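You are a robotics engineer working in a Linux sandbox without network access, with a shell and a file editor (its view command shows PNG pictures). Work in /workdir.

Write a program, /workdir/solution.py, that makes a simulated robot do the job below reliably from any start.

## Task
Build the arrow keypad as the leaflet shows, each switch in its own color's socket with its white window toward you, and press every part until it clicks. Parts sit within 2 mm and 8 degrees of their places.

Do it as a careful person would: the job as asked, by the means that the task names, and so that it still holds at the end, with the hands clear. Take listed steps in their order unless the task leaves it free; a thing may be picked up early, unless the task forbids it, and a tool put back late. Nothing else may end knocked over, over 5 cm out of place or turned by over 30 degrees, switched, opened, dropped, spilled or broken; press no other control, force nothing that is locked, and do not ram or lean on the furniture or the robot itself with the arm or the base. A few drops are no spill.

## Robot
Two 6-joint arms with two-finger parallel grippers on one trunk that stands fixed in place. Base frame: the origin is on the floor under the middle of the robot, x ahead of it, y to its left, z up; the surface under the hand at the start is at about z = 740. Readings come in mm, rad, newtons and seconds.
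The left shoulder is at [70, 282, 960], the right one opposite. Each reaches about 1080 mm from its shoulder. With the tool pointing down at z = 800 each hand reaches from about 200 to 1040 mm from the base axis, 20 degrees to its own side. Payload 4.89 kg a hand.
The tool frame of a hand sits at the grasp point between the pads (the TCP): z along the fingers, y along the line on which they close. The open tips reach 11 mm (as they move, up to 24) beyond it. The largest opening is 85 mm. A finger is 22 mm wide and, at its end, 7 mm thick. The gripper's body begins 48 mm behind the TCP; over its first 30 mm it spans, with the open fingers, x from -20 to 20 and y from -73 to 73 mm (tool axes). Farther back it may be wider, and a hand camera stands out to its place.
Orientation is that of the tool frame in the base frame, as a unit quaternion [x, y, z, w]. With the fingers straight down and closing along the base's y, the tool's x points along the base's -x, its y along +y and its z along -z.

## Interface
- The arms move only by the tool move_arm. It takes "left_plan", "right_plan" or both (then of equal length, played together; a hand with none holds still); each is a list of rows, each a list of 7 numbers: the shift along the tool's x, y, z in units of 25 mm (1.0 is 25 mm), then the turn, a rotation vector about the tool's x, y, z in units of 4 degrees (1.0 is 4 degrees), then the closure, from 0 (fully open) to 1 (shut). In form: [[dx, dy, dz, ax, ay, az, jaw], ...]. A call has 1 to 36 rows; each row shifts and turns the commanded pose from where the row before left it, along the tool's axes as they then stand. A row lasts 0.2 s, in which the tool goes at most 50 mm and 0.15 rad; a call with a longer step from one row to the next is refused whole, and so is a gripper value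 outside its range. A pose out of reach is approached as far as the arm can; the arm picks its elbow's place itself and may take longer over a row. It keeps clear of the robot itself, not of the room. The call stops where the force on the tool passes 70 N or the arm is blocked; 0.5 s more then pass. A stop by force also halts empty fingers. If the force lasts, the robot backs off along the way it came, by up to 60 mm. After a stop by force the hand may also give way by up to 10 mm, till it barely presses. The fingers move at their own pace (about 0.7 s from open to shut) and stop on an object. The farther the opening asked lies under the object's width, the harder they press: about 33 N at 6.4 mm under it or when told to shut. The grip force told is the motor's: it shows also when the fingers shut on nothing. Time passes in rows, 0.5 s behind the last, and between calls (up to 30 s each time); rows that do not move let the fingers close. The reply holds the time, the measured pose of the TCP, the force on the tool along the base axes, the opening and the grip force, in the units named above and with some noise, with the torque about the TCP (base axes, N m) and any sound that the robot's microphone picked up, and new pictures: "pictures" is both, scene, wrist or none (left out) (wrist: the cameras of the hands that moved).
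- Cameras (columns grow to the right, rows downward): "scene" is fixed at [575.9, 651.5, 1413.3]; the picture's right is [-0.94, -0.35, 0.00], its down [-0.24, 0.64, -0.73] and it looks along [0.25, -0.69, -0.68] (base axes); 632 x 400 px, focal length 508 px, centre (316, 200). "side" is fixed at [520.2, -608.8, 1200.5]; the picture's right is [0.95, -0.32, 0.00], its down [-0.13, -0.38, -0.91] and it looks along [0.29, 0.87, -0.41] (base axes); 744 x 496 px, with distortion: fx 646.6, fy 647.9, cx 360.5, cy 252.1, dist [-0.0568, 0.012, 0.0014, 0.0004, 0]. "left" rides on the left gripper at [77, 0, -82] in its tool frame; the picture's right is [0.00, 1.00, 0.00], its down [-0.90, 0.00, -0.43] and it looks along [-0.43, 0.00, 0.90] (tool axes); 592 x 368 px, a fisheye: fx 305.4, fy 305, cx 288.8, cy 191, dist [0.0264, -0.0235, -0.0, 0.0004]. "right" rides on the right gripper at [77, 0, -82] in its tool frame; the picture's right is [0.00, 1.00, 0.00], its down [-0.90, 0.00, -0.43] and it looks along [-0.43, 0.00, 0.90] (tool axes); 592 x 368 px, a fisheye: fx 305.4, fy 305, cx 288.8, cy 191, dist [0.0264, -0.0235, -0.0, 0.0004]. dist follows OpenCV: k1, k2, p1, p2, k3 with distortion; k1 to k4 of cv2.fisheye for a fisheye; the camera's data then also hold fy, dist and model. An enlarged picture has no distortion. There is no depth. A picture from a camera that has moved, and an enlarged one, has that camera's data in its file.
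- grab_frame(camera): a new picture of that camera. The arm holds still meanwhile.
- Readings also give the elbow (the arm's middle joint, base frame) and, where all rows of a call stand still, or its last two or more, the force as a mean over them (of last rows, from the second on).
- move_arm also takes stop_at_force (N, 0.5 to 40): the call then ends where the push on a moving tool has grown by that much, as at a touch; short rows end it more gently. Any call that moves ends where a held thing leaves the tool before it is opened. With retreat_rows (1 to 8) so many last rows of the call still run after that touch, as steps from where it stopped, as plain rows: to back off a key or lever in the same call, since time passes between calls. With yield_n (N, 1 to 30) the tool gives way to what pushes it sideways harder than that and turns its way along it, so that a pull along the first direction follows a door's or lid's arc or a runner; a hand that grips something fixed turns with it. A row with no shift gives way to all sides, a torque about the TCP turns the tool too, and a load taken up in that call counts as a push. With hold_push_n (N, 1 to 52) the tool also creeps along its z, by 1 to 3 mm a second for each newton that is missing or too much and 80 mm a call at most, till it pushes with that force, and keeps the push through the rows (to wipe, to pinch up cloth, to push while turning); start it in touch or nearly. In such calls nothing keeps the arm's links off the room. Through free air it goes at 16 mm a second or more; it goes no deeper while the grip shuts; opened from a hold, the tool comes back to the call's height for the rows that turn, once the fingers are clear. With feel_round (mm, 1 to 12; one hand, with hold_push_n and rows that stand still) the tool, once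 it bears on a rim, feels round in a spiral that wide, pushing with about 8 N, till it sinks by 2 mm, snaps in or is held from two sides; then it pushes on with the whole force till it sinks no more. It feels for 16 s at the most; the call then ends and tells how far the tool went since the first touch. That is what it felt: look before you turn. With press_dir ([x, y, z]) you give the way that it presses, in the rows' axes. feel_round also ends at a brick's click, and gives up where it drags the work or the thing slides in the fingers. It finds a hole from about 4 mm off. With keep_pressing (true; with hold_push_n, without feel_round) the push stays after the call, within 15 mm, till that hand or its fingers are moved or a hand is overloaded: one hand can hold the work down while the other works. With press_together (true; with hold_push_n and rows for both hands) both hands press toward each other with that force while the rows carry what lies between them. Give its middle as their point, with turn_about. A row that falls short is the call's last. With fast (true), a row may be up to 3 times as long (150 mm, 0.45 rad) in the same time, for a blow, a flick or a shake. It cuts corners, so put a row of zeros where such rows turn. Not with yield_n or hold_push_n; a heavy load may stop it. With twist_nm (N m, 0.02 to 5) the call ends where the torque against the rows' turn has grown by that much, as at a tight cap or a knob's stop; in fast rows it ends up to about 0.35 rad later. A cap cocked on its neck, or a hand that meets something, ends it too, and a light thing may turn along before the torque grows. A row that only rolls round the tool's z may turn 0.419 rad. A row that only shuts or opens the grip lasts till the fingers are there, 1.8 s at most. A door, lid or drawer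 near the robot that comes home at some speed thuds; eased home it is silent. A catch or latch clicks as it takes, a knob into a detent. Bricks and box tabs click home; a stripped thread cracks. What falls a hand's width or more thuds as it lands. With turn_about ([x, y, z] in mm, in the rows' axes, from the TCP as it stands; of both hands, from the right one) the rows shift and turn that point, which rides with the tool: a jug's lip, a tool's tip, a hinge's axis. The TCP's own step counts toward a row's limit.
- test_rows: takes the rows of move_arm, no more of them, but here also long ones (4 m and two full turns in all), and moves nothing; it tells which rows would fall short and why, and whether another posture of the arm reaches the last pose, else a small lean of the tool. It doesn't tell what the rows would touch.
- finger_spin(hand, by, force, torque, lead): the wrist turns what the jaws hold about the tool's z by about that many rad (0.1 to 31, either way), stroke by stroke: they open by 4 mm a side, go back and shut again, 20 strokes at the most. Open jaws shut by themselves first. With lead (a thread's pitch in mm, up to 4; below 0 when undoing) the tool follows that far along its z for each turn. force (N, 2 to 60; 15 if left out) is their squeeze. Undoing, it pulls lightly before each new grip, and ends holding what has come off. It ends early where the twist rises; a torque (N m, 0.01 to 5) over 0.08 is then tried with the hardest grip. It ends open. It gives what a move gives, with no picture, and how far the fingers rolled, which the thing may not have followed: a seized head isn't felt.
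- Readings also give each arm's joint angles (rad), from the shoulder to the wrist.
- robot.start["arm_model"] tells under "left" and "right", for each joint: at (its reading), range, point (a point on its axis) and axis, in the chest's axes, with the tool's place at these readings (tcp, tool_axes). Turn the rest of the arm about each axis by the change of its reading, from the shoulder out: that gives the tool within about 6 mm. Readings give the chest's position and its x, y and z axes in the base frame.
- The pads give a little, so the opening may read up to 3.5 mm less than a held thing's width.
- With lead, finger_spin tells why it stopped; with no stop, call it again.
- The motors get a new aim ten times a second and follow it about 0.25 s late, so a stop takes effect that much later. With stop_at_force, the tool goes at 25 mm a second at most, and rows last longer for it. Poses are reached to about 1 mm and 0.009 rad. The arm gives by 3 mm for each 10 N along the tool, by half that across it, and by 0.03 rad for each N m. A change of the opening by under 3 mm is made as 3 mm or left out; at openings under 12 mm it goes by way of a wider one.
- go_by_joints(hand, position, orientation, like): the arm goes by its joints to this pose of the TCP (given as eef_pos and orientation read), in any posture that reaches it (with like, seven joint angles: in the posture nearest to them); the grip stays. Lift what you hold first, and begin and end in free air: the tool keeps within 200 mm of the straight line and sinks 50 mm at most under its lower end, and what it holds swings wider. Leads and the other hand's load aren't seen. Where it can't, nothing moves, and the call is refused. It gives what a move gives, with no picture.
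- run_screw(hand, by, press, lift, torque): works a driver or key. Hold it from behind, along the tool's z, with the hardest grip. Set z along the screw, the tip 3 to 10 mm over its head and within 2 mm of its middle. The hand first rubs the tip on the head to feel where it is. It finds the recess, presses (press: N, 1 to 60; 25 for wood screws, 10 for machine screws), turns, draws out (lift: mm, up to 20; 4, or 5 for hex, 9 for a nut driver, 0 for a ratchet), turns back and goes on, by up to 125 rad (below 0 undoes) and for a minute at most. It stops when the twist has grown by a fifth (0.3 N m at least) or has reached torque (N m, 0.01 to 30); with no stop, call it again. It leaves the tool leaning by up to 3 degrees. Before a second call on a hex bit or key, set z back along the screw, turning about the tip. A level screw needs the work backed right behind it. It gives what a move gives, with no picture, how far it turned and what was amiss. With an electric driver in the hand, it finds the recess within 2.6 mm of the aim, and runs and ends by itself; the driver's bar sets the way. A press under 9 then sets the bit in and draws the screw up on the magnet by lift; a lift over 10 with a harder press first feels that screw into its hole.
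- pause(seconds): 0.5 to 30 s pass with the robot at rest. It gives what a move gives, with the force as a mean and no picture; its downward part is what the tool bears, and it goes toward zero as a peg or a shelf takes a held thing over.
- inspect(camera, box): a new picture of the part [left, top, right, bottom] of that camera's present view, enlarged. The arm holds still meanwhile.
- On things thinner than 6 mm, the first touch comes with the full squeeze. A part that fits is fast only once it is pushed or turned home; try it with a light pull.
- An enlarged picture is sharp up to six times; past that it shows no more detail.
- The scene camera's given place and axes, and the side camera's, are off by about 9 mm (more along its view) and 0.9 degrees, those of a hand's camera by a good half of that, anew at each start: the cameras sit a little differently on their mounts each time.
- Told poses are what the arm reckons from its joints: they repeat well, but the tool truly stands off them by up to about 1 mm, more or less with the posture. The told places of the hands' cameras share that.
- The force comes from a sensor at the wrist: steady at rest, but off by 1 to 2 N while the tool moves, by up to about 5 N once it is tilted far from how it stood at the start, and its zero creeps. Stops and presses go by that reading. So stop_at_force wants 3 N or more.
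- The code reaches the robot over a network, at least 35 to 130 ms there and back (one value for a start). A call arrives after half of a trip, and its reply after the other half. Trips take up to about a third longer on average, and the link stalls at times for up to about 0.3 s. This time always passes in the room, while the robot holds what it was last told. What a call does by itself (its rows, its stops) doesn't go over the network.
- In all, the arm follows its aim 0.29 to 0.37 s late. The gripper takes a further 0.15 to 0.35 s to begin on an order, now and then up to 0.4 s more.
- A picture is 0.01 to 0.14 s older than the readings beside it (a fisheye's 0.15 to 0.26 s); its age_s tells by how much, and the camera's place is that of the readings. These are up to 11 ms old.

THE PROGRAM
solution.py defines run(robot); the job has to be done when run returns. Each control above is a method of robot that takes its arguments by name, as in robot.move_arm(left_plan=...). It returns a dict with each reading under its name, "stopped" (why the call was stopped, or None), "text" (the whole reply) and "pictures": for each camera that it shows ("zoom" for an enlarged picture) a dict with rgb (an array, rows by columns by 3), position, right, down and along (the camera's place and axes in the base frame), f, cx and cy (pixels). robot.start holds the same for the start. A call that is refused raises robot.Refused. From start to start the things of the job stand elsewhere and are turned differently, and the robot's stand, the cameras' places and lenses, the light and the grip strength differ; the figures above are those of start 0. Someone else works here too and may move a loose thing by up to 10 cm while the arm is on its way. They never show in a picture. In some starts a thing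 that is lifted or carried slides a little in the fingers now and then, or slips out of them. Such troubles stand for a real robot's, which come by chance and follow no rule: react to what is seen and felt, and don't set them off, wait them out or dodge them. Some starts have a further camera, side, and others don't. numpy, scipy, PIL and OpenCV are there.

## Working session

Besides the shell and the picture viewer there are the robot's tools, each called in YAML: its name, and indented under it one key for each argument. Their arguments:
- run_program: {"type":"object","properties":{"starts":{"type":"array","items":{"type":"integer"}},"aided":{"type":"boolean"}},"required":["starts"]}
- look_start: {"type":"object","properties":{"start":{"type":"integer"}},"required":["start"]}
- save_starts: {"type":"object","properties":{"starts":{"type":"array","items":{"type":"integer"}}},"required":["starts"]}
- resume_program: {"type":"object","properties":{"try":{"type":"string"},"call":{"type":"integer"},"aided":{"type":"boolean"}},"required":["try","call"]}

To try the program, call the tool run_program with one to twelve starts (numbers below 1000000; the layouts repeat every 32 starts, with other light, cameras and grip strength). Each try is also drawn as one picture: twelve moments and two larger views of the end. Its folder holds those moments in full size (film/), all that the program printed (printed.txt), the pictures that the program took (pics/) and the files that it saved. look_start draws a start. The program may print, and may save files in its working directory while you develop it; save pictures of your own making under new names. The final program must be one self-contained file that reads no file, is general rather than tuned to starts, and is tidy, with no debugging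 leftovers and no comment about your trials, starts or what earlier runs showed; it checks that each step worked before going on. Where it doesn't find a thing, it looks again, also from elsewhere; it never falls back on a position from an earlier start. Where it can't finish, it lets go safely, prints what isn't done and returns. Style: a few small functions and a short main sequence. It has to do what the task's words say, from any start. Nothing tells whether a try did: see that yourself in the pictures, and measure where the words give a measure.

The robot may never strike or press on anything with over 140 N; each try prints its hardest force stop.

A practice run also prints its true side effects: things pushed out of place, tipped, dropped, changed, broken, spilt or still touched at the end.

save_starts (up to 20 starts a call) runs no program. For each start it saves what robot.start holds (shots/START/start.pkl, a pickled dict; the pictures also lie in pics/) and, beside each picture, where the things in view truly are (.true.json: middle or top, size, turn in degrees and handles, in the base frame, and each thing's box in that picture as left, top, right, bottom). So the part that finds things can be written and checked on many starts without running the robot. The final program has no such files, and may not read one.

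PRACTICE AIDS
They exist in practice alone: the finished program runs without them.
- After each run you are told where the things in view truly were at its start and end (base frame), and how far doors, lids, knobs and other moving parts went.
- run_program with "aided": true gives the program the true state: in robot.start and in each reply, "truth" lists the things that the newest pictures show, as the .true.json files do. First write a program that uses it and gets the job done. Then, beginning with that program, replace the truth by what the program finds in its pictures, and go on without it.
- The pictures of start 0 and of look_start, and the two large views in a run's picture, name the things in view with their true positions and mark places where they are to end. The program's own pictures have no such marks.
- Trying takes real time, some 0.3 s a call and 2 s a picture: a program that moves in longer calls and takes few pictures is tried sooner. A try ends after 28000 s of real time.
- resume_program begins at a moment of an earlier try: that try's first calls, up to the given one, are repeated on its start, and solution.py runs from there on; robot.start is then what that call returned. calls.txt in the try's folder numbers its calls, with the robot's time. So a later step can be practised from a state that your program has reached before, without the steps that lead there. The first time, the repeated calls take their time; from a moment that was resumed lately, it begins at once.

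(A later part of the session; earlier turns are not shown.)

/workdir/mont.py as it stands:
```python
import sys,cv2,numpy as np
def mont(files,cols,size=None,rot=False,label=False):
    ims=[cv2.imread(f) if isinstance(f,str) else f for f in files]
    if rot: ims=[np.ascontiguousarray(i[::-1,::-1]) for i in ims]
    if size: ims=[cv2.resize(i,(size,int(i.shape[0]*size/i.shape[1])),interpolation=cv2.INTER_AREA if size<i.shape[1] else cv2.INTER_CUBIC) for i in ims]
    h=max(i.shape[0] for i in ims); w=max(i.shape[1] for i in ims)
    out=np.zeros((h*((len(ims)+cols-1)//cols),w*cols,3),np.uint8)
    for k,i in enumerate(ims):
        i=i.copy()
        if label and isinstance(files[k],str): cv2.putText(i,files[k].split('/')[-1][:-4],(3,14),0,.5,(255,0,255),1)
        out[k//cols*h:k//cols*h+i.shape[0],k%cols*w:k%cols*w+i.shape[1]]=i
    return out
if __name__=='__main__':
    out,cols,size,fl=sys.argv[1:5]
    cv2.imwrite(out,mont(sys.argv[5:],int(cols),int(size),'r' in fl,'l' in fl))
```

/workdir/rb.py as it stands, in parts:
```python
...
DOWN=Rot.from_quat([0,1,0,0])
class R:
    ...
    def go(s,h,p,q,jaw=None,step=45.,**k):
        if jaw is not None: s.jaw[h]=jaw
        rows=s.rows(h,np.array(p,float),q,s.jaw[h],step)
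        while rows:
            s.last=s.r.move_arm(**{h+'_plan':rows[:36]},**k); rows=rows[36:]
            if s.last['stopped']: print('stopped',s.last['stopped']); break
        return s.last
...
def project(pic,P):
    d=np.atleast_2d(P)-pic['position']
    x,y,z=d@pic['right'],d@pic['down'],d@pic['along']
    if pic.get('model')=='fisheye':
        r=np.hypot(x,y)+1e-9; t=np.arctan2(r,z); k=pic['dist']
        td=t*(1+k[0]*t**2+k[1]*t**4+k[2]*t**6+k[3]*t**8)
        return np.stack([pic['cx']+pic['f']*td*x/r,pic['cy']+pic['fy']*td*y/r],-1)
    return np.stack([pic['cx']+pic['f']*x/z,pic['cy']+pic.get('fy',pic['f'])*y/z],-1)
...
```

View /workdir/v/a.png

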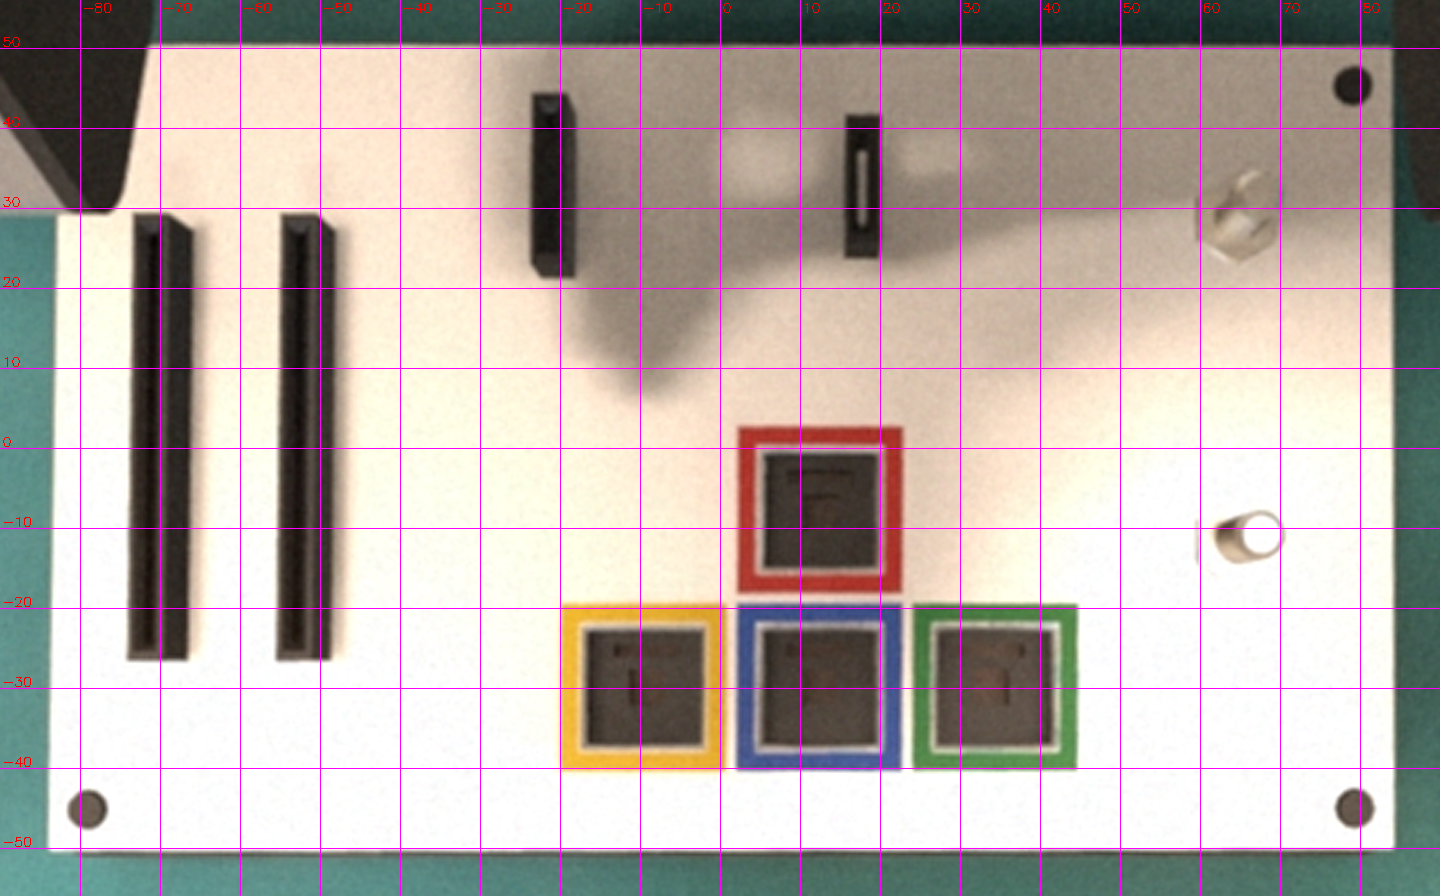

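```bash
cd /workdir; cat runs/008_start0/printed.txt | cut -c1-220 | head -42
```

```text
arrive [-0.5  0.4 -0.1] [ 0.23  0.23 -0.11] 2.3 [699.5, 0.4, 849.9] [-0.001, 1.0, -0.002, -0.002]
zero [-0.3  0.1  0. ] [ 0.11  0.   -0.11] 3.2 [699.7, 0.1, 850.0] [-0.001, 1.0, -0.001, 0.0]
zero [-0.3  0.1  0. ] [ 0.11  0.   -0.11] 4.1 [699.7, 0.1, 850.0] [-0.001, 1.0, -0.001, 0.0]
zero [-0.3  0.1  0. ] [ 0.11  0.   -0.11] 5.0 [699.7, 0.1, 850.0] [-0.001, 1.0, -0.001, 0.0]
corr [-0.3  0.1  0. ] [ 0.11  0.   -0.11] 5.9 [699.7, 0.1, 850.0] [-0.001, 1.0, -0.001, 0.0]
corr [ 1.  -0.6 -0.2] [ 0.11  0.   -0.11] 6.8 [701.0, -0.6, 849.8] [-0.001, 1.0, -0.001, 0.0]
corr [-0.3  0.2 -0.1] [-0.46  0.23  0.34] 7.7 [699.7, 0.2, 849.9] [0.003, 1.0, 0.004, -0.002]
corr [-0.3  0.3 -0.1] [ 0.11  0.   -0.11] 8.6 [699.7, 0.3, 849.9] [-0.001, 1.0, -0.001, 0.0]
x-0.2 [-0.3  0.3 -0.1] [ 0.11  0.   -0.11] 9.5 [699.7, 0.3, 849.9] [-0.001, 1.0, -0.001, 0.0]
x-0.2 [-0.3  0.3 -0.1] [ 0.11  0.   -0.11] 10.3 [699.7, 0.3, 849.9] [-0.001, 1.0, -0.001, 0.0]
x-0.2 [-0.3  0.3 -0.1] [ 0.11  0.   -0.11] 11.2 [699.7, 0.3, 849.9] [-0.001, 1.0, -0.001, 0.0]
x-0.2 [-0.3  0.3 -0.1] [ 0.11  0.   -0.11] 12.1 [699.7, 0.3, 849.9] [-0.001, 1.0, -0.001, 0.0]
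z-5 [-1.3 -0.1 -5.2] [ 0.11  0.   -0.11] 13.0 [698.7, -0.1, 844.8] [-0.001, 1.0, -0.001, 0.0]
z-5 [-0.5  0.3 -9.9] [ 0.11  0.   -0.11] 13.9 [699.5, 0.3, 840.1] [-0.001, 1.0, -0.001, 0.0]
z-5 [ -0.7   0.2 -14.9] [ 0.11  0.   -0.11] 14.8 [699.3, 0.2, 835.1] [-0.001, 1.0, -0.001, 0.0]
z+5 [-0.7  0.4 -9.9] [ 0.11  0.   -0.11] 15.7 [699.3, 0.4, 840.1] [-0.001, 1.0, -0.001, 0.0]
z+5 [-0.7  0.2 -4.6] [ 0.11  0.   -0.11] 16.6 [699.3, 0.2, 845.4] [-0.001, 1.0, -0.001, 0.0]
z+5 [-0.5  0.1  0.2] [ 0.11  0.   -0.11] 17.5 [699.5, 0.1, 850.2] [-0.001, 1.0, -0.001, 0.0]
z-15 [ -0.8   0.2 -14.6] [ 0.11  0.   -0.11] 21.2 [699.2, 0.2, 835.4] [-0.001, 1.0, -0.001, 0.0]
z+15 [-1.   0.  -0.3] [ 0.11  0.   -0.11] 22.1 [699.0, 0.0, 849.7] [-0.001, 1.0, -0.001, 0.0]
z-15 [ -0.8   0.  -15. ] [ 0.11  0.   -0.11] 25.8 [699.2, 0.0, 835.0] [-0.001, 1.0, -0.001, 0.0]
z+15 [-1.1 -0.1  0.2] [ 0.11  0.   -0.11] 26.7 [698.9, -0.1, 850.2] [-0.001, 1.0, -0.001, 0.0]
y+100 [ -0.9 100.5  -0.2] [ 0.23  0.   -0.11] 28.2 [699.1, 100.5, 849.8] [-0.001, 1.0, -0.002, 0.0]
y-100 [-1.2  0.2  0.2] [-0.11  0.   -0.11] 29.7 [698.8, 0.2, 850.2] [-0.001, 1.0, 0.001, 0.0]
y+100 [-6.000e-01  1.001e+02 -1.000e-01] [ 0.23  0.   -0.11] 31.2 [699.4, 100.1, 849.9] [-0.001, 1.0, -0.002, 0.0]
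y-100 [-0.4  0.4  0.4] [-0.11  0.   -0.11] 32.6 [699.6, 0.4, 850.4] [-0.001, 1.0, 0.001, 0.0]
y+100 [ -1.3 100.4  -0.3] [ 0.23  0.   -0.11] 34.1 [698.7, 100.4, 849.7] [-0.001, 1.0, -0.002, 0.0]
y-100 [-0.7  0.   0. ] [-0.11  0.   -0.11] 35.6 [699.3, 0.0, 850.0] [-0.001, 1.0, 0.001, 0.0]
pause [-0.8  0.4 -0.1] [ 0.11  0.   -0.11] 38.2 [699.2, 0.4, 849.9] [-0.001, 1.0, -0.001, 0.0]
dict_keys(['stopped', 'text', 'taken', 'pictures']) [623.1  -2.3 931.6] [-3.e-04  1.e+00 -9.e-04]
dict_keys(['stopped', 'text', 'time', 'left_eef_pos', 'left_orientation', 'left_wrist_force', 'left_mean force', 'left_torque', 'left_width', 'left_finger_force', 'left_joint angles', 'left_elbow', 'right_eef_pos', 'righ
far [175.8  -0.9   0.4] [ 0.   -0.23 -0.11] 40.2 [875.8, -0.9, 850.4] [-0.001, 1.0, 0.0, 0.002]
time: 40.2
left_eef_pos: [610.6, 323.6, 997.9]
left_orientation: [0.0, 1.0, 0.0, 0.0]
left_wrist_force: [0.2, -0.5, -0.8]
left_torque: [0.07, 0.04, -0.01]
left_width: 85.2
left_finger_force: 0.0
left_joint angles: [-0.07, 0.18, 0.0, 1.752, 1.932, 1.571, -0.068]
left_elbow: [136.0, 418.1, 1377.8]
right_eef_pos: [875.8, -0.9, 850.4]
```

```bash
cd /workdir; cat > solution.py <<'E'
import sys; sys.path.insert(0,'/workdir')
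from rb import *
def run(robot):
    a=R(robot)
    c=[t for t in robot.start['truth'] if t['name']=='keypad case'][0]
    a.go('left',[400,550,1050],DOWN)
    C=Rot.from_euler('z',c['yaw'],degrees=True); o=np.array([*c['centre'][:2],766.])
    def show(tag):
        r=a.last; print(tag,r['right_eef_pos'],r['right_width'],r['right_finger_force'],r['right_wrist_force'],r['right_torque'],[l for l in r['text'].split('\n') if 'sound' in l or 'hear' in l])
    def case():
        r=robot.grab_frame(camera='scene'); print([t for t in r['truth'] if t['name']=='keypad case'])
    g=o+C.apply([-1,32,0])
    q=Rot.from_euler('z',c['yaw']-90,degrees=True)*DOWN
    a.go('right',g+[0,0,70],q,.35); show('hover')
    a.go('right',g+[0,0,23.5],q,.35,step=8); show('down')
    a.last=robot.move_arm(right_plan=[[0,0,0,0,0,0,1]]); a.jaw['right']=1; show('grip')
    a.go('right',g+[0,0,55],q,step=5); show('lift'); case()
    a.last=robot.pause(seconds=1); show('pause'); robot.inspect(camera='scene',box=[200,100,450,300])
    q2=Rot.from_euler('z',90,degrees=True)*DOWN
    a.go('right',[600,-130,821],q2); show('mid');case()
    q2=Rot.from_euler('z',160,degrees=True)*DOWN
    a.go('right',[560,-170,821],q2); show('there');case()
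    a.last=robot.move_arm(right_plan=[[0,0,.08,0,0,0,1]]*25,stop_at_force=6); show('set')
    a.last=robot.move_arm(right_plan=[[0,0,0,0,0,0,.3]]); a.jaw['right']=.3
    a.go('right',[560,-170,900],q2); case()
E
python3 - <<'E'
import pickle,json,glob,numpy as np
from scipy.spatial.transform import Rotation as Rot
for s in range(0,32,3):
    d=pickle.load(open(f'/workdir/shots/{s}/start.pkl','rb'))
    o=[]
    for h in ('left','right'):
        p=d['pictures'][h]; q=Rot.from_quat(d[h+'_orientation'])
        o+=[np.round(q.inv().apply(p['position']-d[h+'_eef_pos']),1),np.round(q.inv().apply(p['along']),3),p['f'],p['cx'],p['cy'],p['rgb'].shape]
    print(s,*o)
E
```

```text
0 [ 76.4   0.6 -82.8] [-0.43  -0.001  0.903] 305.4 288.8 191.0 (368, 592, 3) [ 76.1  -2.2 -81.5] [-0.43   0.     0.903] 305.4 288.8 191.0 (368, 592, 3)
3 [ 77.5   0.2 -82.5] [-0.43   0.001  0.903] 305.4 288.8 191.0 (368, 592, 3) [ 74.8   0.8 -81.4] [-0.43   0.002  0.903] 305.4 288.8 191.0 (368, 592, 3)
6 [ 77.3   0.8 -82.7] [-0.43  -0.002  0.903] 305.4 288.8 191.0 (368, 592, 3) [ 73.9   0.1 -81.6] [-0.429 -0.001  0.903] 305.4 288.8 191.0 (368, 592, 3)
9 [ 77.   -1.2 -83. ] [-0.43   0.     0.903] 305.4 288.8 191.0 (368, 592, 3) [ 79.3   1.8 -81.8] [-0.429 -0.     0.903] 305.4 288.8 191.0 (368, 592, 3)
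12 [ 77.1   0.7 -82.9] [-0.428 -0.001  0.904] 305.4 288.8 191.0 (368, 592, 3) [ 75.1  -0.7 -81.2] [-0.429  0.     0.904] 305.4 288.8 191.0 (368, 592, 3)
15 [ 77.1  -0.6 -82.9] [-0.431 -0.     0.903] 305.4 288.8 191.0 (368, 592, 3) [ 78.    1.9 -81.8] [-0.43   0.     0.903] 305.4 288.8 191.0 (368, 592, 3)
18 [ 76.5  -0.4 -82.8] [-0.43  -0.002  0.903] 305.4 288.8 191.0 (368, 592, 3) [ 79.2   0.7 -81.7] [-0.431 -0.001  0.902] 305.4 288.8 191.0 (368, 592, 3)
21 [ 74.8   0.4 -79.7] [-0.43  -0.001  0.903] 305.4 288.8 191.0 (368, 592, 3) [ 76.5  -3.  -81.4] [-0.429 -0.001  0.903] 305.4 288.8 191.0 (368, 592, 3)
24 [ 76.1  -0.2 -82.6] [-0.432  0.     0.902] 305.4 288.8 191.0 (368, 592, 3) [ 78.9  -1.1 -81.4] [-0.433 -0.     0.902] 305.4 288.8 191.0 (368, 592, 3)
27 [ 77.4  -0.3 -82.8] [-0.429  0.001  0.903] 305.4 288.8 191.0 (368, 592, 3) [ 75.7   2.4 -81.5] [-0.43   0.002  0.903] 305.4 288.8 191.0 (368, 592, 3)
30 [ 77.6   0.1 -82.3] [-0.432  0.     0.902] 305.4 288.8 191.0 (368, 592, 3) [ 74.7   1.  -81.6] [-0.432 -0.001  0.902] 305.4 288.8 191.0 (368, 592, 3)
```

run_program:
  starts: [5]
  aided: true

```text
start 5: the program ran to its end; ended at 27 s after 16 calls; force stops 0; side effects: none; picture: runs/009_start5/film.png
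truly, at the start (base frame, mm): keypad case middle [795.0, -52.0, 766.0], turned 93.0 degrees; purple controller module middle [594.0, -52.0, 747.0], turned 12.0 degrees; display module middle [736.0, -253.0, 756.0], turned -125.0 degrees; blue key switch middle [714.0, -177.0, 759.0], turned -47.0 degrees; red key switch middle [907.0, 18.0, 759.0], turned 118.0 degrees; yellow key switch middle [902.0, -183.0, 759.0], turned -167.0 degrees; green key switch middle [901.0, 142.0, 759.0], turned 154.0 degrees; blue keycap middle [650.0, 177.0, 746.0], turned 19.0 degrees; red keycap middle [711.0, 186.0, 746.0], turned 147.0 degrees; yellow keycap middle [654.0, -10.0, 746.0], turned 50.0 degrees; green keycap middle [698.0, 93.0, 756.0], turned 42.0 degrees; knurled knob middle [811.0, 67.0, 758.0], turned -24.0 degrees; knurled knob middle [936.0, -257.0, 752.0], turned -93.0 degrees; blue usb lead middle [740.0, 290.0, 743.0]; blue usb plug middle [842.0, 258.0, 745.0], turned -90.0 degrees; blue serial card middle [733.0, -342.0, 781.0], turned 180.0 degrees
truly, at the end (base frame, mm): keypad case middle [530.0, -161.0, 756.0], turned -110.0 degrees; purple controller module middle [594.0, -52.0, 747.0], turned 12.0 degrees; display module middle [736.0, -253.0, 756.0], turned -125.0 degrees; blue key switch middle [714.0, -177.0, 759.0], turned -47.0 degrees; red key switch middle [907.0, 18.0, 759.0], turned 118.0 degrees; yellow key switch middle [902.0, -183.0, 759.0], turned -167.0 degrees; green key switch middle [901.0, 142.0, 759.0], turned 154.0 degrees; blue keycap middle [650.0, 177.0, 746.0], turned 19.0 degrees; red keycap middle [711.0, 186.0, 746.0], turned 147.0 degrees; yellow keycap middle [654.0, -10.0, 746.0], turned 50.0 degrees; green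 keycap middle [698.0, 93.0, 756.0], turned 42.0 degrees; knurled knob middle [811.0, 67.0, 758.0], turned -24.0 degrees; knurled knob middle [936.0, -257.0, 752.0], turned -93.0 degrees; blue serial card middle [733.0, -342.0, 781.0], turned 180.0 degrees; red processor card middle [765.0, -342.0, 781.0], turned 180.0 degrees; teal kit board middle [805.0, -70.0, 748.0], turned -90.0 degrees
hover [762.9, -55.2, 835.6] 55.3 0.1 [-0.3, -0.6, -0.7] [0.08, -0.05, 0.02] []
down [763.0, -55.0, 790.5] 55.3 0.2 [-0.4, -0.1, 0.1] [0.0, -0.08, 0.01] []
grip [763.2, -55.4, 792.6] 42.4 38.3 [-3.1, -5.1, 4.0] [0.07, -0.06, 0.05] []
lift [763.9, -53.9, 818.1] 42.4 38.8 [0.2, -0.6, -4.1] [0.06, 0.14, -0.01] []
[{'name': 'keypad case', 'centre': [795.0, -51.0, 792.0], 'size': [172.0, 104.0, 33.0], 'yaw': 93.0, 'tilt': 0, 'foot_top_z': [775.0, 808.0]}]
pause [763.8, -53.9, 818.0] 42.4 38.3 [0.2, -0.5, -4.4] [0.05, 0.14, -0.01] []
mid [598.4, -129.5, 821.3] 42.4 38.5 [-0.3, -0.5, -4.3] [-0.04, -0.03, 0.0] []
[{'name': 'keypad case', 'centre': [597.0, -98.0, 795.0], 'size': [172.0, 104.0, 33.0], 'yaw': 180.0, 'tilt': 0, 'foot_top_z': [778.0, 812.0]}]
there [560.6, -169.5, 821.0] 42.4 37.7 [-0.1, -0.1, -3.6] [-0.01, -0.12, 0.0] []
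[{'name': 'keypad case', 'centre': [530.0, -161.0, 795.0], 'size': [172.0, 104.0, 33.0], 'yaw': -110.0, 'tilt': 0, 'foot_top_z': [778.0, 812.0]}]
set [561.1, -169.5, 782.6] 42.4 38.9 [0.1, -0.6, -3.5] [0.04, -0.08, 0.03] []
[{'name': 'keypad case', 'centre': [530.0, -161.0, 756.0], 'size': [172.0, 104.0, 33.0], 'yaw': -110.0, 'tilt': 0, 'foot_top_z': [740.0, 773.0]}]
```

```bash
cd /workdir; python3 - <<'E'
import pickle,json,glob,numpy as np,cv2
from rb import project
for s in range(0,32,2):
    d=pickle.load(open(f'shots/{s}/start.pkl','rb')); o=''
    for h in ('left','right'):
        im=cv2.GaussianBlur(d['pictures'][h]['rgb'].astype(np.float32),(0,0),1)+8
        r=np.log(im[...,0]/im[...,1]); b=np.log(im[...,2]/im[...,1]); v=im.max(2)
        t=(r<-.2)&(abs(b+.1)<.2)&(v>50); w=(r>.05)&(r<.5)&(b<-.2)&(b>-.7)&(v>100)
        o+=' | teal %5d r%.2f b%.2f v%3.0f wood r%.2f b%.2f v%3.0f n%.1f'%(t.sum(),np.median(r[t]),np.median(b[t]),np.median(v[t]),np.median(r[w]),np.median(b[w]),np.median(v[w]),np.median(abs(d['pictures'][h]['rgb']+8.-im)[w]))
    print(s,o)
names=set()
for s in range(32):
    th={}
    for f in glob.glob(f'shots/{s}/pics/*.true.json'):
        for t in json.load(open(f))['things']: th.setdefault(t['name'],t)
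    a,b=th.get('blue serial card'),th.get('blue usb lead')
    if a and b: print(np.array(b['centre'])-a['centre'],end=' ')
E
python3 - <<'E'
import pickle,numpy as np,cv2,sys
sys.path.insert(0,'/workdir')
from rb import project
outs=[]
for s,h,m in ((28,'right',(605,-20)),(28,'left',(605,-20))):
    p=pickle.load(open(f'/workdir/shots/{s}/start.pkl','rb'))['pictures'][h]
    X,Y=np.meshgrid(np.arange(300,-450,-1.),np.arange(600,-500,-1.),indexing='ij')
    uv=project(p,np.stack([X+m[0],Y+m[1],0*X+745],-1).reshape(-1,3)).reshape(*X.shape,2).astype(np.float32)
    o=cv2.remap(p['rgb'],uv[...,0],uv[...,1],cv2.INTER_LINEAR)[...,::-1].copy()
    for x in range(-400,301,100): cv2.line(o,(0,300-x),(1100,300-x),(255,0,255)); cv2.putText(o,str(x),(2,298-x),0,.45,(255,255,255))
    for y in range(-400,601,100): cv2.line(o,(600-y,0),(600-y,750),(255,0,255)); cv2.putText(o,str(y),(602-y,12),0,.45,(255,255,255))
    outs.append(o[:600])
cv2.imwrite('/workdir/v/a.png',np.vstack(outs))
E
```

```text
0  | teal 19307 r-0.45 b-0.05 v138 wood r0.22 b-0.35 v222 n0.8 | teal 17215 r-0.43 b-0.07 v159 wood r0.19 b-0.32 v255 n1.2
2  | teal 16756 r-0.44 b-0.09 v148 wood r0.19 b-0.35 v248 n1.2 | teal 21034 r-0.45 b-0.10 v132 wood r0.19 b-0.36 v221 n0.8
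4  | teal 28922 r-0.47 b-0.08 v113 wood r0.21 b-0.37 v189 n0.5 | teal 33783 r-0.44 b-0.11 v121 wood r0.22 b-0.38 v198 n0.7
6  | teal 17688 r-0.44 b-0.11 v124 wood r0.22 b-0.39 v213 n0.6 | teal 14630 r-0.46 b-0.05 v147 wood r0.20 b-0.33 v226 n0.8
8  | teal 12118 r-0.46 b-0.07 v132 wood r0.22 b-0.38 v213 n0.8 | teal 15991 r-0.46 b-0.07 v133 wood r0.22 b-0.38 v187 n0.8
10  | teal  8268 r-0.42 b-0.07 v143 wood r0.23 b-0.34 v249 n0.6 | teal 28520 r-0.39 b-0.08 v127 wood r0.28 b-0.37 v225 n0.9
12  | teal 13560 r-0.45 b-0.06 v140 wood r0.23 b-0.37 v228 n0.6 | teal 12840 r-0.45 b-0.08 v141 wood r0.21 b-0.34 v227 n0.7
14  | teal 11272 r-0.47 b-0.02 v116 wood r0.21 b-0.33 v205 n1.0 | teal 18840 r-0.37 b-0.10 v114 wood r0.30 b-0.40 v188 n1.2
16  | teal 13396 r-0.35 b-0.13 v 99 wood r0.32 b-0.42 v193 n0.8 | teal 14262 r-0.44 b-0.09 v110 wood r0.23 b-0.36 v203 n0.9
18  | teal 20862 r-0.51 b-0.05 v125 wood r0.17 b-0.34 v200 n1.2 | teal 18422 r-0.45 b-0.07 v117 wood r0.22 b-0.35 v190 n0.6
20  | teal 11491 r-0.42 b-0.05 v173 wood r0.18 b-0.32 v262 n0.6 | teal 10350 r-0.47 b-0.03 v136 wood r0.17 b-0.30 v199 n1.2
22  | teal 13399 r-0.43 b-0.06 v139 wood r0.24 b-0.35 v228 n0.7 | teal 22816 r-0.47 b-0.04 v125 wood r0.20 b-0.33 v201 n1.2
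24  | teal 17593 r-0.43 b-0.06 v128 wood r0.24 b-0.36 v222 n1.2 | teal 19150 r-0.44 b-0.06 v125 wood r0.22 b-0.34 v199 n0.8
26  | teal 15886 r-0.46 b-0.07 v135 wood r0.21 b-0.35 v228 n1.0 | teal 28989 r-0.44 b-0.09 v149 wood r0.22 b-0.37 v249 n0.6
28  | teal 17664 r-0.43 b-0.07 v127 wood r0.25 b-0.38 v179 n0.8 | teal 26039 r-0.46 b-0.06 v142 wood r0.21 b-0.36 v221 n0.6
30  | teal 19394 r-0.45 b-0.06 v122 wood r0.23 b-0.36 v212 n0.6 | teal 24616 r-0.45 b-0.10 v131 wood r0.23 b-0.39 v225 n1.3
[  7. 632. -38.] [  7. 632. -38.] [  7. 632. -38.] [  7. 632. -38.] [  7. 632. -38.] [  7. 632. -38.] [  7. 632. -38.] 
```

View /workdir/v/a.png

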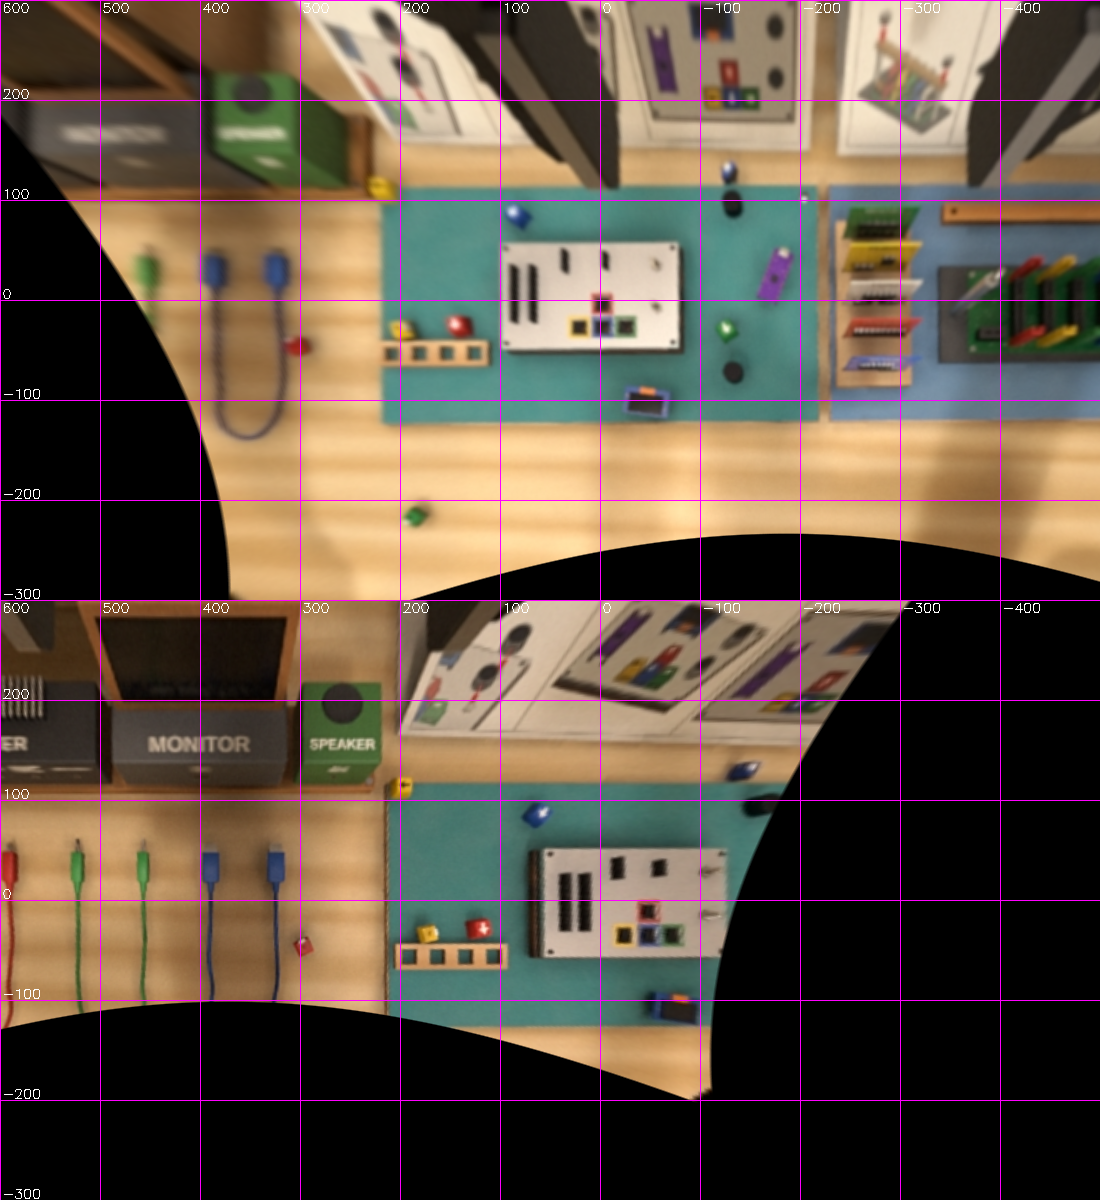

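```bash
cd /workdir; mkdir -p src; cat > src/a_geom.py <<'E'
import itertools

import cv2
import numpy as np
from scipy.spatial import ConvexHull
from scipy.spatial.transform import Rotation

X, Y, Z = np.eye(3)


# ---------------------------------------------------------------- poses (4 x 4, mm)

def shift(x=0.0, y=0.0, z=0.0):
    T = np.eye(4)
    T[:3, 3] = x, y, z
    return T


def turn(axis, degrees):
    T = np.eye(4)
    T[:3, :3] = cv2.Rodrigues(np.radians(degrees) * np.asarray(axis, float))[0]
    return T


def inv(T):
    return np.linalg.inv(T)


def apply(T, points):
    return np.asarray(points, float) @ T[:3, :3].T + T[:3, 3]


def unit(v):
    return v / (np.linalg.norm(v, axis=-1, keepdims=True) + 1e-12)


def nudge(T, step):
    """T shifted by step[:3] and turned about its own origin by step[3:] (rad), in base axes."""
    out = shift(*(T[:3, 3] + step[:3]))
    out[:3, :3] = cv2.Rodrigues(step[3:])[0] @ T[:3, :3]
    return out


def gap(A, B):
    """The step that nudges A onto B."""
    return np.r_[B[:3, 3] - A[:3, 3], Rotation.from_matrix(B[:3, :3] @ A[:3, :3].T).as_rotvec()]


def apart(A, B):
    """Distance (mm) and angle (degrees) between two poses."""
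    step = gap(A, B)
    return np.linalg.norm(step[:3]), np.degrees(np.linalg.norm(step[3:]))


def tilt_of(T):
    return np.degrees(np.arccos(np.clip(T[2, 2], -1, 1)))


def yaw_of(T):
    return np.degrees(np.arctan2(T[1, 0] - T[0, 1], T[0, 0] + T[1, 1]))


# ---------------------------------------------------------------- shapes

def box(x0, x1, y0, y1, z0, z1):
    return np.array(list(itertools.product((x0, x1), (y0, y1), (z0, z1))), float)


def squares(*levels, bevel=0.0):
    """A stack of (half width, height) squares, with cut corners."""
    return np.array([(sx * (w - a), sy * (w - b), z) for w, z in levels for a, b in ((bevel, 0), (0, bevel))
                     for sx in (-1, 1) for sy in (-1, 1)], float)


def discs(*levels, at=(0, 0), sides=24):
    """A stack of (radius, height) circles."""
    angles = np.arange(sides) * 2 * np.pi / sides
    return np.array([(at[0] + r * np.cos(a), at[1] + r * np.sin(a), z) for r, z in levels for a in angles])


class Model:
    """A rigid thing made of convex pieces, each given as (colour, corners)."""

    def __init__(self, pieces, spacing=0.8):
        self.pieces = pieces
        self.colours = np.array([colour for colour, _ in pieces] + ["none"])
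        self.corners = np.vstack([corners for _, corners in pieces])
        self.centre = (self.corners.min(0) + self.corners.max(0)) / 2
        self.radius = np.linalg.norm(self.corners - self.centre, axis=1).max()
        planes, edges = [], []
        for index, (_, corners) in enumerate(pieces):
            hull = ConvexHull(corners)
            normals = hull.equations[:, :3]
            planes.append(np.unique(hull.equations.round(5) + 0.0, axis=0))
            for face, k in itertools.product(range(len(normals)), range(3)):
                other = hull.neighbors[face, k]
                if other > face and normals[face] @ normals[other] < 0.9999:
                    a, b = corners[np.delete(hull.simplices[face], k)]
                    count = int(round(np.linalg.norm(b - a) / spacing))
                    edges += [np.r_[a + (b - a) * (i + 0.5) / count, unit(b - a), normals[face], normals[other], index]
                              for i in range(count)]
        self.planes = np.vstack(planes).astype(np.float32)
        self.first_plane = np.cumsum([0] + [len(p) for p in planes[:-1]])
        self.edges = np.array(edges)

    def cast(self, T, eye, targets):
        """For each ray from eye through a target: the piece met first (-1 for none) and its distance."""
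        back = inv(T)
        eye = apply(back, eye)
        slope = self.planes[:, :3] @ unit(apply(back, targets) - eye).T.astype(np.float32) + 1e-9
        reach = -(self.planes[:, :3] @ eye.astype(np.float32) + self.planes[:, 3])[:, None] / slope
        enter = np.maximum.reduceat(np.where(slope < 0, reach, 0), self.first_plane)
        leave = np.minimum.reduceat(np.where(slope > 0, reach, np.inf), self.first_plane)
        enter[enter >= leave] = np.inf
        distance = enter.min(0)
        return np.where(np.isfinite(distance), enter.argmin(0), -1), distance

    def outline(self, T, eye):
        """Points on the visible colour borders, with outward normals and the colours inside and outside."""
        eye_here = apply(inv(T), eye)
        ray = self.edges[:, :3] - eye_here
        edges = self.edges[(ray * self.edges[:, 6:9]).sum(1) * (ray * self.edges[:, 9:12]).sum(1) < 0]
        normal = unit(np.cross(edges[:, 3:6], edges[:, :3] - eye_here))
        normal *= np.sign((normal * (edges[:, 6:9] + edges[:, 9:12])).sum(1))[:, None]
        points, normal = apply(T, edges[:, :3]), normal @ T[:3, :3].T
        inner, outer = self.cast(T, eye, np.vstack([points - 0.15 * normal, points + 0.35 * normal]))[0].reshape(2, -1)
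        keep = (inner == edges[:, 12]) & (self.colours[inner] != self.colours[outer])
        return points[keep], normal[keep], self.colours[inner[keep]], self.colours[outer[keep]]


E
cat > src/c_vision.py <<'E'
# ---------------------------------------------------------------- pictures

def colour_masks(rgb):
    """A soft 0..1 picture for each colour of the kit."""
    smooth = cv2.GaussianBlur(rgb, (0, 0), 0.8) + 8
    r, b = np.log(smooth[..., 0] / smooth[..., 1]), np.log(smooth[..., 2] / smooth[..., 1])
    value = np.log(smooth.max(2) / 62)

    def all_of(*margins):
        return np.clip(0.5 + 4 * np.minimum.reduce(margins), 0, 1)

    return {"red": all_of(r - 0.62, b + 0.5 + 0.3 * (r - 1)),
            "yellow": all_of(-0.8 - b, 0.5 - r, r + 0.1),
            "green": all_of(-0.2 - r, -0.36 - b),
            "blue": all_of(b - 0.17, 0.12 - r),
            "purple": all_of(b - 0.15, r - 0.12),
            "teal": all_of(-0.18 - r, b + 0.3, 0.15 - b),
            "black": all_of(0.4 * (0.3 - value), r + 0.22, 0.42 - r - 0.3 * np.minimum(value, 0), b + 0.36, 0.25 - b)}


class View:
    """A picture with its camera's corrected pose and the things known to block it."""

    def __init__(self, picture, mount, blockers=()):
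        self.lens = picture
        self.rgb = picture["rgb"].astype(np.float32)
        self.masks = colour_masks(self.rgb)
        self.camera = told_camera(picture) @ mount
        self.blockers = list(blockers)

    @property
    def eye(self):
        return self.camera[:3, 3]

    def read(self, image, points):
        """The image's values where the points (rows x columns x 3) show."""
        uv = project(self.lens, self.camera, points).astype(np.float32)
        return cv2.remap(image, uv, None, cv2.INTER_LINEAR)

    def shows(self, points):
        """Which points lie inside the picture and unblocked."""
        uv = project(self.lens, self.camera, points)
        seen = ((uv > 4) & (uv < np.array(self.rgb.shape[1::-1]) - 5)).all(-1)
        distance = np.linalg.norm(points - self.eye, axis=-1)
        for model, T in self.blockers:
            seen[seen] = model.cast(T, self.eye, points[seen])[1] > distance[seen]
        return seen

    def screen(self, centre, radius, count):
        """A square grid of points around centre that faces the camera."""
        across = unit(np.cross(self.camera[:3, 1], centre - self.eye))
        down = unit(np.cross(centre - self.eye, across))
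        steps = np.linspace(-radius, radius, count)
        return centre + steps[:, None, None] * down + steps[None, :, None] * across


def told_camera(picture):
    T = shift(*picture["position"])
    T[:3, :3] = Rotation.from_matrix(np.column_stack([picture[k] for k in ("right", "down", "along")])).as_matrix()
    return T


def project(lens, camera, points):
    local = apply(inv(camera), points)
    if lens.get("model") == "fisheye":
        radius = np.hypot(local[..., 0], local[..., 1]) + 1e-9
        angle = np.arctan2(radius, local[..., 2])
        scale = angle * np.polyval([*lens["dist"][::-1], 1], angle ** 2) / radius
    else:
        scale = 1 / np.maximum(local[..., 2], 1)
    return local[..., :2] * scale[..., None] * (lens["f"], lens.get("fy", lens["f"])) + (lens["cx"], lens["cy"])


# ---------------------------------------------------------------- fitting models to pictures

def trace(view, model, T, span):
    """Seeks the model's outline within span mm: points, normals, offsets found (mm) and their weights."""
    points, normals, inner, outer = model.outline(T, view.eye)
    known = np.isin(inner, list(view.masks)) | np.isin(outer, list(view.masks))
    keep = known & view.shows(points - 0.3 * normals) & view.shows(points + 0.5 * normals)
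    points, normals, inner, outer = points[keep], normals[keep], inner[keep], outer[keep]
    if len(points) < 3:
        return points, normals, np.zeros(len(points)), np.zeros(len(points))
    pixel = np.linalg.norm(points - view.eye, axis=1) / view.lens["f"]
    steps = np.maximum(span, 5 * pixel)[:, None] * np.linspace(-1.25, 1.25, 41)
    lines = points[:, None] + steps[..., None] * normals[:, None]
    profile = np.zeros(steps.shape)
    for colour in set(inner) & set(view.masks):
        profile[inner == colour] = view.read(view.masks[colour], lines[inner == colour])
    for colour in set(outer) & set(view.masks):
        use = (outer == colour) & ~np.isin(inner, list(view.masks))
        if use.any():
            profile[use] = -view.read(view.masks[colour], lines[use])
    total = np.cumsum(profile, axis=1)
    drop = (2 * total[:, 5:-5] - total[:, :-10] - total[:, 10:]) / 5
    best = (drop * np.exp(-0.5 * np.linspace(-0.9, 0.9, 31) ** 2)).argmax(1)
    rows = np.arange(len(points))
    offsets = (steps[rows, best + 5] + steps[rows, best + 6]) / 2
    for _ in range(2 if span < 1 else 0):
        steps = offsets[:, None] + pixel[:, None] * np.linspace(-4, 4, 17)
        colours = view.read(view.rgb, points[:, None] + steps[..., None] * normals[:, None])
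        colours -= colours[:, -2:].mean(1, keepdims=True)
        contrast = colours[:, :2].mean(1, keepdims=True)
        inside = np.clip((colours * contrast).sum(2) / ((contrast ** 2).sum(2) + 1e-6), 0, 1)
        offsets += (inside.sum(1) / 2 - 4.25) * pixel
    return points, normals, offsets, np.clip(2 * drop[rows, best] - 0.4, 0, 1)


def refine(views, model, T, spans=(3, 2, 1.2, 0.7, 0.5, 0.5), trust=(30, 60), slack=0.3):
    """Fits the model's pose to the views. trust: how far off T may be (mm, degrees); slack: a camera's place (mm)."""
    start, shifts, found = T, np.zeros((len(views), 3)), 0.0
    prior = np.r_[np.broadcast_to(trust[0], 3), np.radians(np.broadcast_to(trust[1], 3)), [slack] * shifts.size] ** -2.0
    for span in spans:
        rows, offsets, weights = [], [], []
        for i, view in enumerate(views):
            points, normals, offset, weight = trace(view, model, shift(*shifts[i]) @ T, span)
            row = np.zeros((len(points), len(prior)))
            row[:, :3] = row[:, 6 + 3 * i:9 + 3 * i] = normals
            row[:, 3:6] = np.cross(points - T[:3, 3], normals)
            rows.append(row), offsets.append(offset), weights.append(weight)
        rows, offsets, weights = np.vstack(rows), np.concatenate(offsets), np.concatenate(weights)
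        step, home = np.zeros(len(prior)), np.r_[gap(T, start), -shifts.ravel()]
        for scale in span * np.array([1, 0.5, 0.3, 0.2]):
            weight = weights / (1 + ((offsets - rows @ step) / scale) ** 2) ** 2 / (0.6 * span) ** 2
            step = np.linalg.solve(rows.T @ (rows * weight[:, None]) + np.diag(prior),
                                   rows.T @ (weight * offsets) + prior * home)
        T, shifts = nudge(T, step[:6]), shifts + step[6:].reshape(-1, 3)
        found = (weights * (abs(offsets - rows @ step) < 0.25 + 0.1 * span)).sum() / max(len(weights), 20)
    return T, found


E
cat > tools.py <<'E'
import numpy as np,cv2,pickle,glob
def overlay(ns,view,items,span=None):
    im=np.ascontiguousarray(view.rgb[...,::-1].astype(np.uint8))
    im=(255*(im/255.)**.75).astype(np.uint8)
    for model,T in items:
        P=model.outline(T,view.eye)[0]
        if not len(P): continue
        sh=view.shows(P)
        for (u,v),s in zip(ns['project'](view.lens,view.camera,P),sh):
            if abs(u)<5000 and abs(v)<5000: cv2.circle(im,(int(round(u*8)),int(round(v*8))),8,(255,0,255) if s else (128,128,128),-1,cv2.LINE_AA,3)
    return im
def load(f): return pickle.load(open(f,'rb'))
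E
cat > shapes0.py <<'E'
exec(open('/workdir/src/a_geom.py').read()); exec(open('/workdir/src/c_vision.py').read())
from tools import *
from mont import mont
CASE0=dict(kx=12,ky=-30,kp=22,fr=10.25,fi=7.9,cx=-60,cy=1,cp=8.89,cw=2.2,cl=27,ch=8.5,dx=-1,dy=32,dp=19,dl1=10.5,dl2=8,sx=79,sy=45,sr=2.4,sh=1,px=84,py=50,hx=64,hy1=-12,hy2=28)
def case_pieces(d):
    P=[('white',box(-d['px'],d['px'],-d['py'],d['py'],-1.5,0))]
    for c,(i,j) in dict(yellow=(-1,0),blue=(0,0),green=(1,0),red=(0,1)).items():
        o=np.array([d['kx']+i*d['kp'],d['ky']+j*d['kp'],0])
        P+=[(c,o+squares((d['fr'],0),(d['fr'],.02))),('white',o+squares((d['fi'],0),(d['fi'],.04)))]
    w=d['cw']
    for s in (-1,1):
        x=d['cx']+s*d['cp']; P.append(('black',box(x-w,x+w,d['cy']-d['cl'],d['cy']+d['cl'],0,d['ch'])))
        x=d['dx']+s*d['dp']; l=d['dl1'] if s<0 else d['dl2']; P.append(('black',box(x-w,x+w,d['dy']-l,d['dy']+l,0,d['ch'])))
        for t in (-1,1): P.append(('black',discs((d['sr'],0),(d['sr'],d['sh']),at=(s*d['sx'],t*d['sy']),sides=12)))
    return P
def carry(pieces,pieces2,model,T,pts):
    """displacement of outline points when the pieces' corners change (nearest edge, linear)"""
    loc=apply(inv(T),pts)
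    from scipy.spatial import cKDTree
    idx=cKDTree(model.edges[:,:3]).query(loc)[1]
    out=np.zeros_like(loc)
    for k in np.unique(model.edges[idx,12]).astype(int):
        A,B=pieces[k][1],pieces2[k][1]
        if np.abs(A-B).max()<1e-9: continue
        for m in np.where(model.edges[idx,12]==k)[0]:
            t=model.edges[idx[m],3:6]; s=(A-loc[m])@t; off=np.linalg.norm(A-loc[m]-s[:,None]*t,axis=1)<1e-3
            i=np.where(off&(s<0))[0]; j=np.where(off&(s>0))[0]
            if not len(i) or not len(j): continue
            i=i[s[i].argmax()]; j=j[s[j].argmin()]; f=-s[i]/(s[j]-s[i])
            out[m]=(B[i]-A[i])*(1-f)+(B[j]-A[j])*f
    return out@T[:3,:3].T
def bundle(groups,make,dims,free,mount,spans,fit_mount=True,slack=.3,spacing=1.5,verbose=True,fixT=False):
    """groups: list of [T,[pics],[station ids]]"""
    dims=dict(dims)
    st=sorted({s for g in groups for s in g[2]}); S={s:np.zeros(3) for s in st}
    for span in spans:
        pieces=make(dims); model=Model(pieces,spacing)
        alt=[make({**dims,k:dims[k]+.01}) for k in free]
        n=6+len(free)+6*len(groups)+3*len(st); R=[];O=[];W=[]
        for gi,(T,pics,ids) in enumerate(groups):
            for p,s in zip(pics,ids):
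                v=View(p,mount,p.get('blockers',())); Ts=shift(*S[s])@T
                pts,nr,off,w=trace(v,model,Ts,span)
                if len(pts)<3: continue
                r=np.zeros((len(pts),n)); C=v.camera[:3,:3]
                if fit_mount:
                    r[:,:3]=-nr@C; r[:,3:6]=-np.cross(pts-v.eye,nr)@C
                for k,a in enumerate(alt): r[:,6+k]=(carry(pieces,a,model,Ts,pts)*nr).sum(1)/.01
                o=6+len(free)+6*gi
                if not fixT: r[:,o:o+3]=nr; r[:,o+3:o+6]=np.cross(pts-T[:3,3],nr)
                o=6+len(free)+6*len(groups)+3*st.index(s); r[:,o:o+3]=nr
                R.append(r);O.append(off);W.append(w)
        R=np.vstack(R);O=np.concatenate(O);W=np.concatenate(W)
        pr=np.r_[[10]*3,[.03]*3,[1]*len(free),[30,30,30,1,1,1]*len(groups),[slack]*3*len(st)]**-2.
        home=np.zeros(n); home[n-3*len(st):]=-np.concatenate([S[s] for s in st]); x=np.zeros(n)
        for sc in span*np.array([1,.5,.3,.2]):
            w=W/(1+((O-R@x)/sc)**2)**2/(.6*span)**2
            x=np.linalg.solve(R.T@(R*w[:,None])+np.diag(pr),R.T@(w*O)+pr*home)
        mount=mount@nudge(np.eye(4),x[:6])
        for k,f in enumerate(free): dims[f]+=x[6+k]
        for gi,g in enumerate(groups): g[0]=nudge(g[0],x[6+len(free)+6*gi:][:6])
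        for i,s in enumerate(st): S[s]+=x[6+len(free)+6*len(groups)+3*i:][:3]
        if verbose: print(span,'med res %.3f'%np.median(abs(O-R@x)[W>.5]),'n',len(W),'ok %.2f'%W.mean())
    return dims,mount,S
def ps(T):
    g=gap(np.eye(4),T); return str(np.round(g[:3],2))+str(np.round(np.degrees(g[3:]),2))
E
cat > m_case.py <<'E'
from shapes0 import *
d='runs/007_start0/'
pics=[];ids=[]
for i in range(8):
    for n in ('case','keys','hdr','dsp','knb'):
        pics.append(load(f'{d}{n}{i}.pkl')); ids.append(i)
T=shift(755,30,766)@turn(Z,-90)
g=[[T,pics[::5],ids[::5]]]
dims,M,S=bundle(g,case_pieces,CASE0,[],np.eye(4),(8,6,4,3,2))
print(ps(M),ps(g[0][0]))
g=[[g[0][0],pics,ids]]
free=[k for k in CASE0 if k[0] not in 'ph']
dims,M,S=bundle(g,case_pieces,CASE0,free,M,(2,1.2,.7,.5,.5))
print(ps(M),ps(g[0][0])); print({k:round(float(v),2) for k,v in dims.items()}); print({k:np.round(v,2) for k,v in S.items()})
pickle.dump((dims,M,S,g[0][0]),open('case_fit.pkl','wb'))
m=Model(case_pieces(dims),1.5)
cv2.imwrite('v/a.png',mont([overlay(globals(),View(pics[k],M),[(m,shift(*S[ids[k]])@g[0][0])]) for k in (0,6,17,9,14,8)],3))
E
time python3 m_case.py
```

```text
8 med res 0.349 n 5764 ok 0.79
6 med res 0.225 n 5776 ok 0.91
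4 med res 0.338 n 5776 ok 0.94
3 med res 0.290 n 5776 ok 0.93
2 med res 0.306 n 5776 ok 0.89
[-2.96  8.   -2.  ][1.36 0.54 0.05] [754.98  28.5  769.26][ -0.17   0.   -88.87]
2 med res 0.137 n 12047 ok 0.93
1.2 med res 0.114 n 11943 ok 0.92
0.7 med res 0.084 n 11919 ok 0.89
0.5 med res 0.082 n 11927 ok 0.88
0.5 med res 0.082 n 11925 ok 0.88
[-2.75  6.07 -2.18][0.86 0.49 0.54] [755.45  28.32 769.43][-1.00e-01 -3.00e-02 -8.99e+01]
{'kx': 12.09, 'ky': -30.22, 'kp': 22.14, 'fr': 10.48, 'fi': 8.04, 'cx': -60.37, 'cy': -0.02, 'cp': 8.96, 'cw': 2.2, 'cl': 26.96, 'ch': 8.51, 'dx': -2.01, 'dy': 31.2, 'dp': 19.14, 'dl1': 10.32, 'dl2': 7.77, 'sx': 79.57, 'sy': 45.29, 'sr': 2.6, 'sh': 0.24, 'px': 84.0, 'py': 50.0, 'hx': 64.0, 'hy1': -12.0, 'hy2': 28.0}
{0: array([-0.3 ,  0.01, -0.39]), 1: array([-0.28,  0.1 ,  0.22]), 2: array([ 0.44,  0.18, -0.2 ]), 3: array([-0.08, -0.08, -0.03]), 4: array([ 0.15,  0.02, -0.08]), 5: array([-0.  , -0.18,  0.12]), 6: array([-0.04, -0.03,  0.25]), 7: array([ 0.1 , -0.02,  0.11])}
real	0m15.216s
user	0m29.264s
sys	0m0.325s
```

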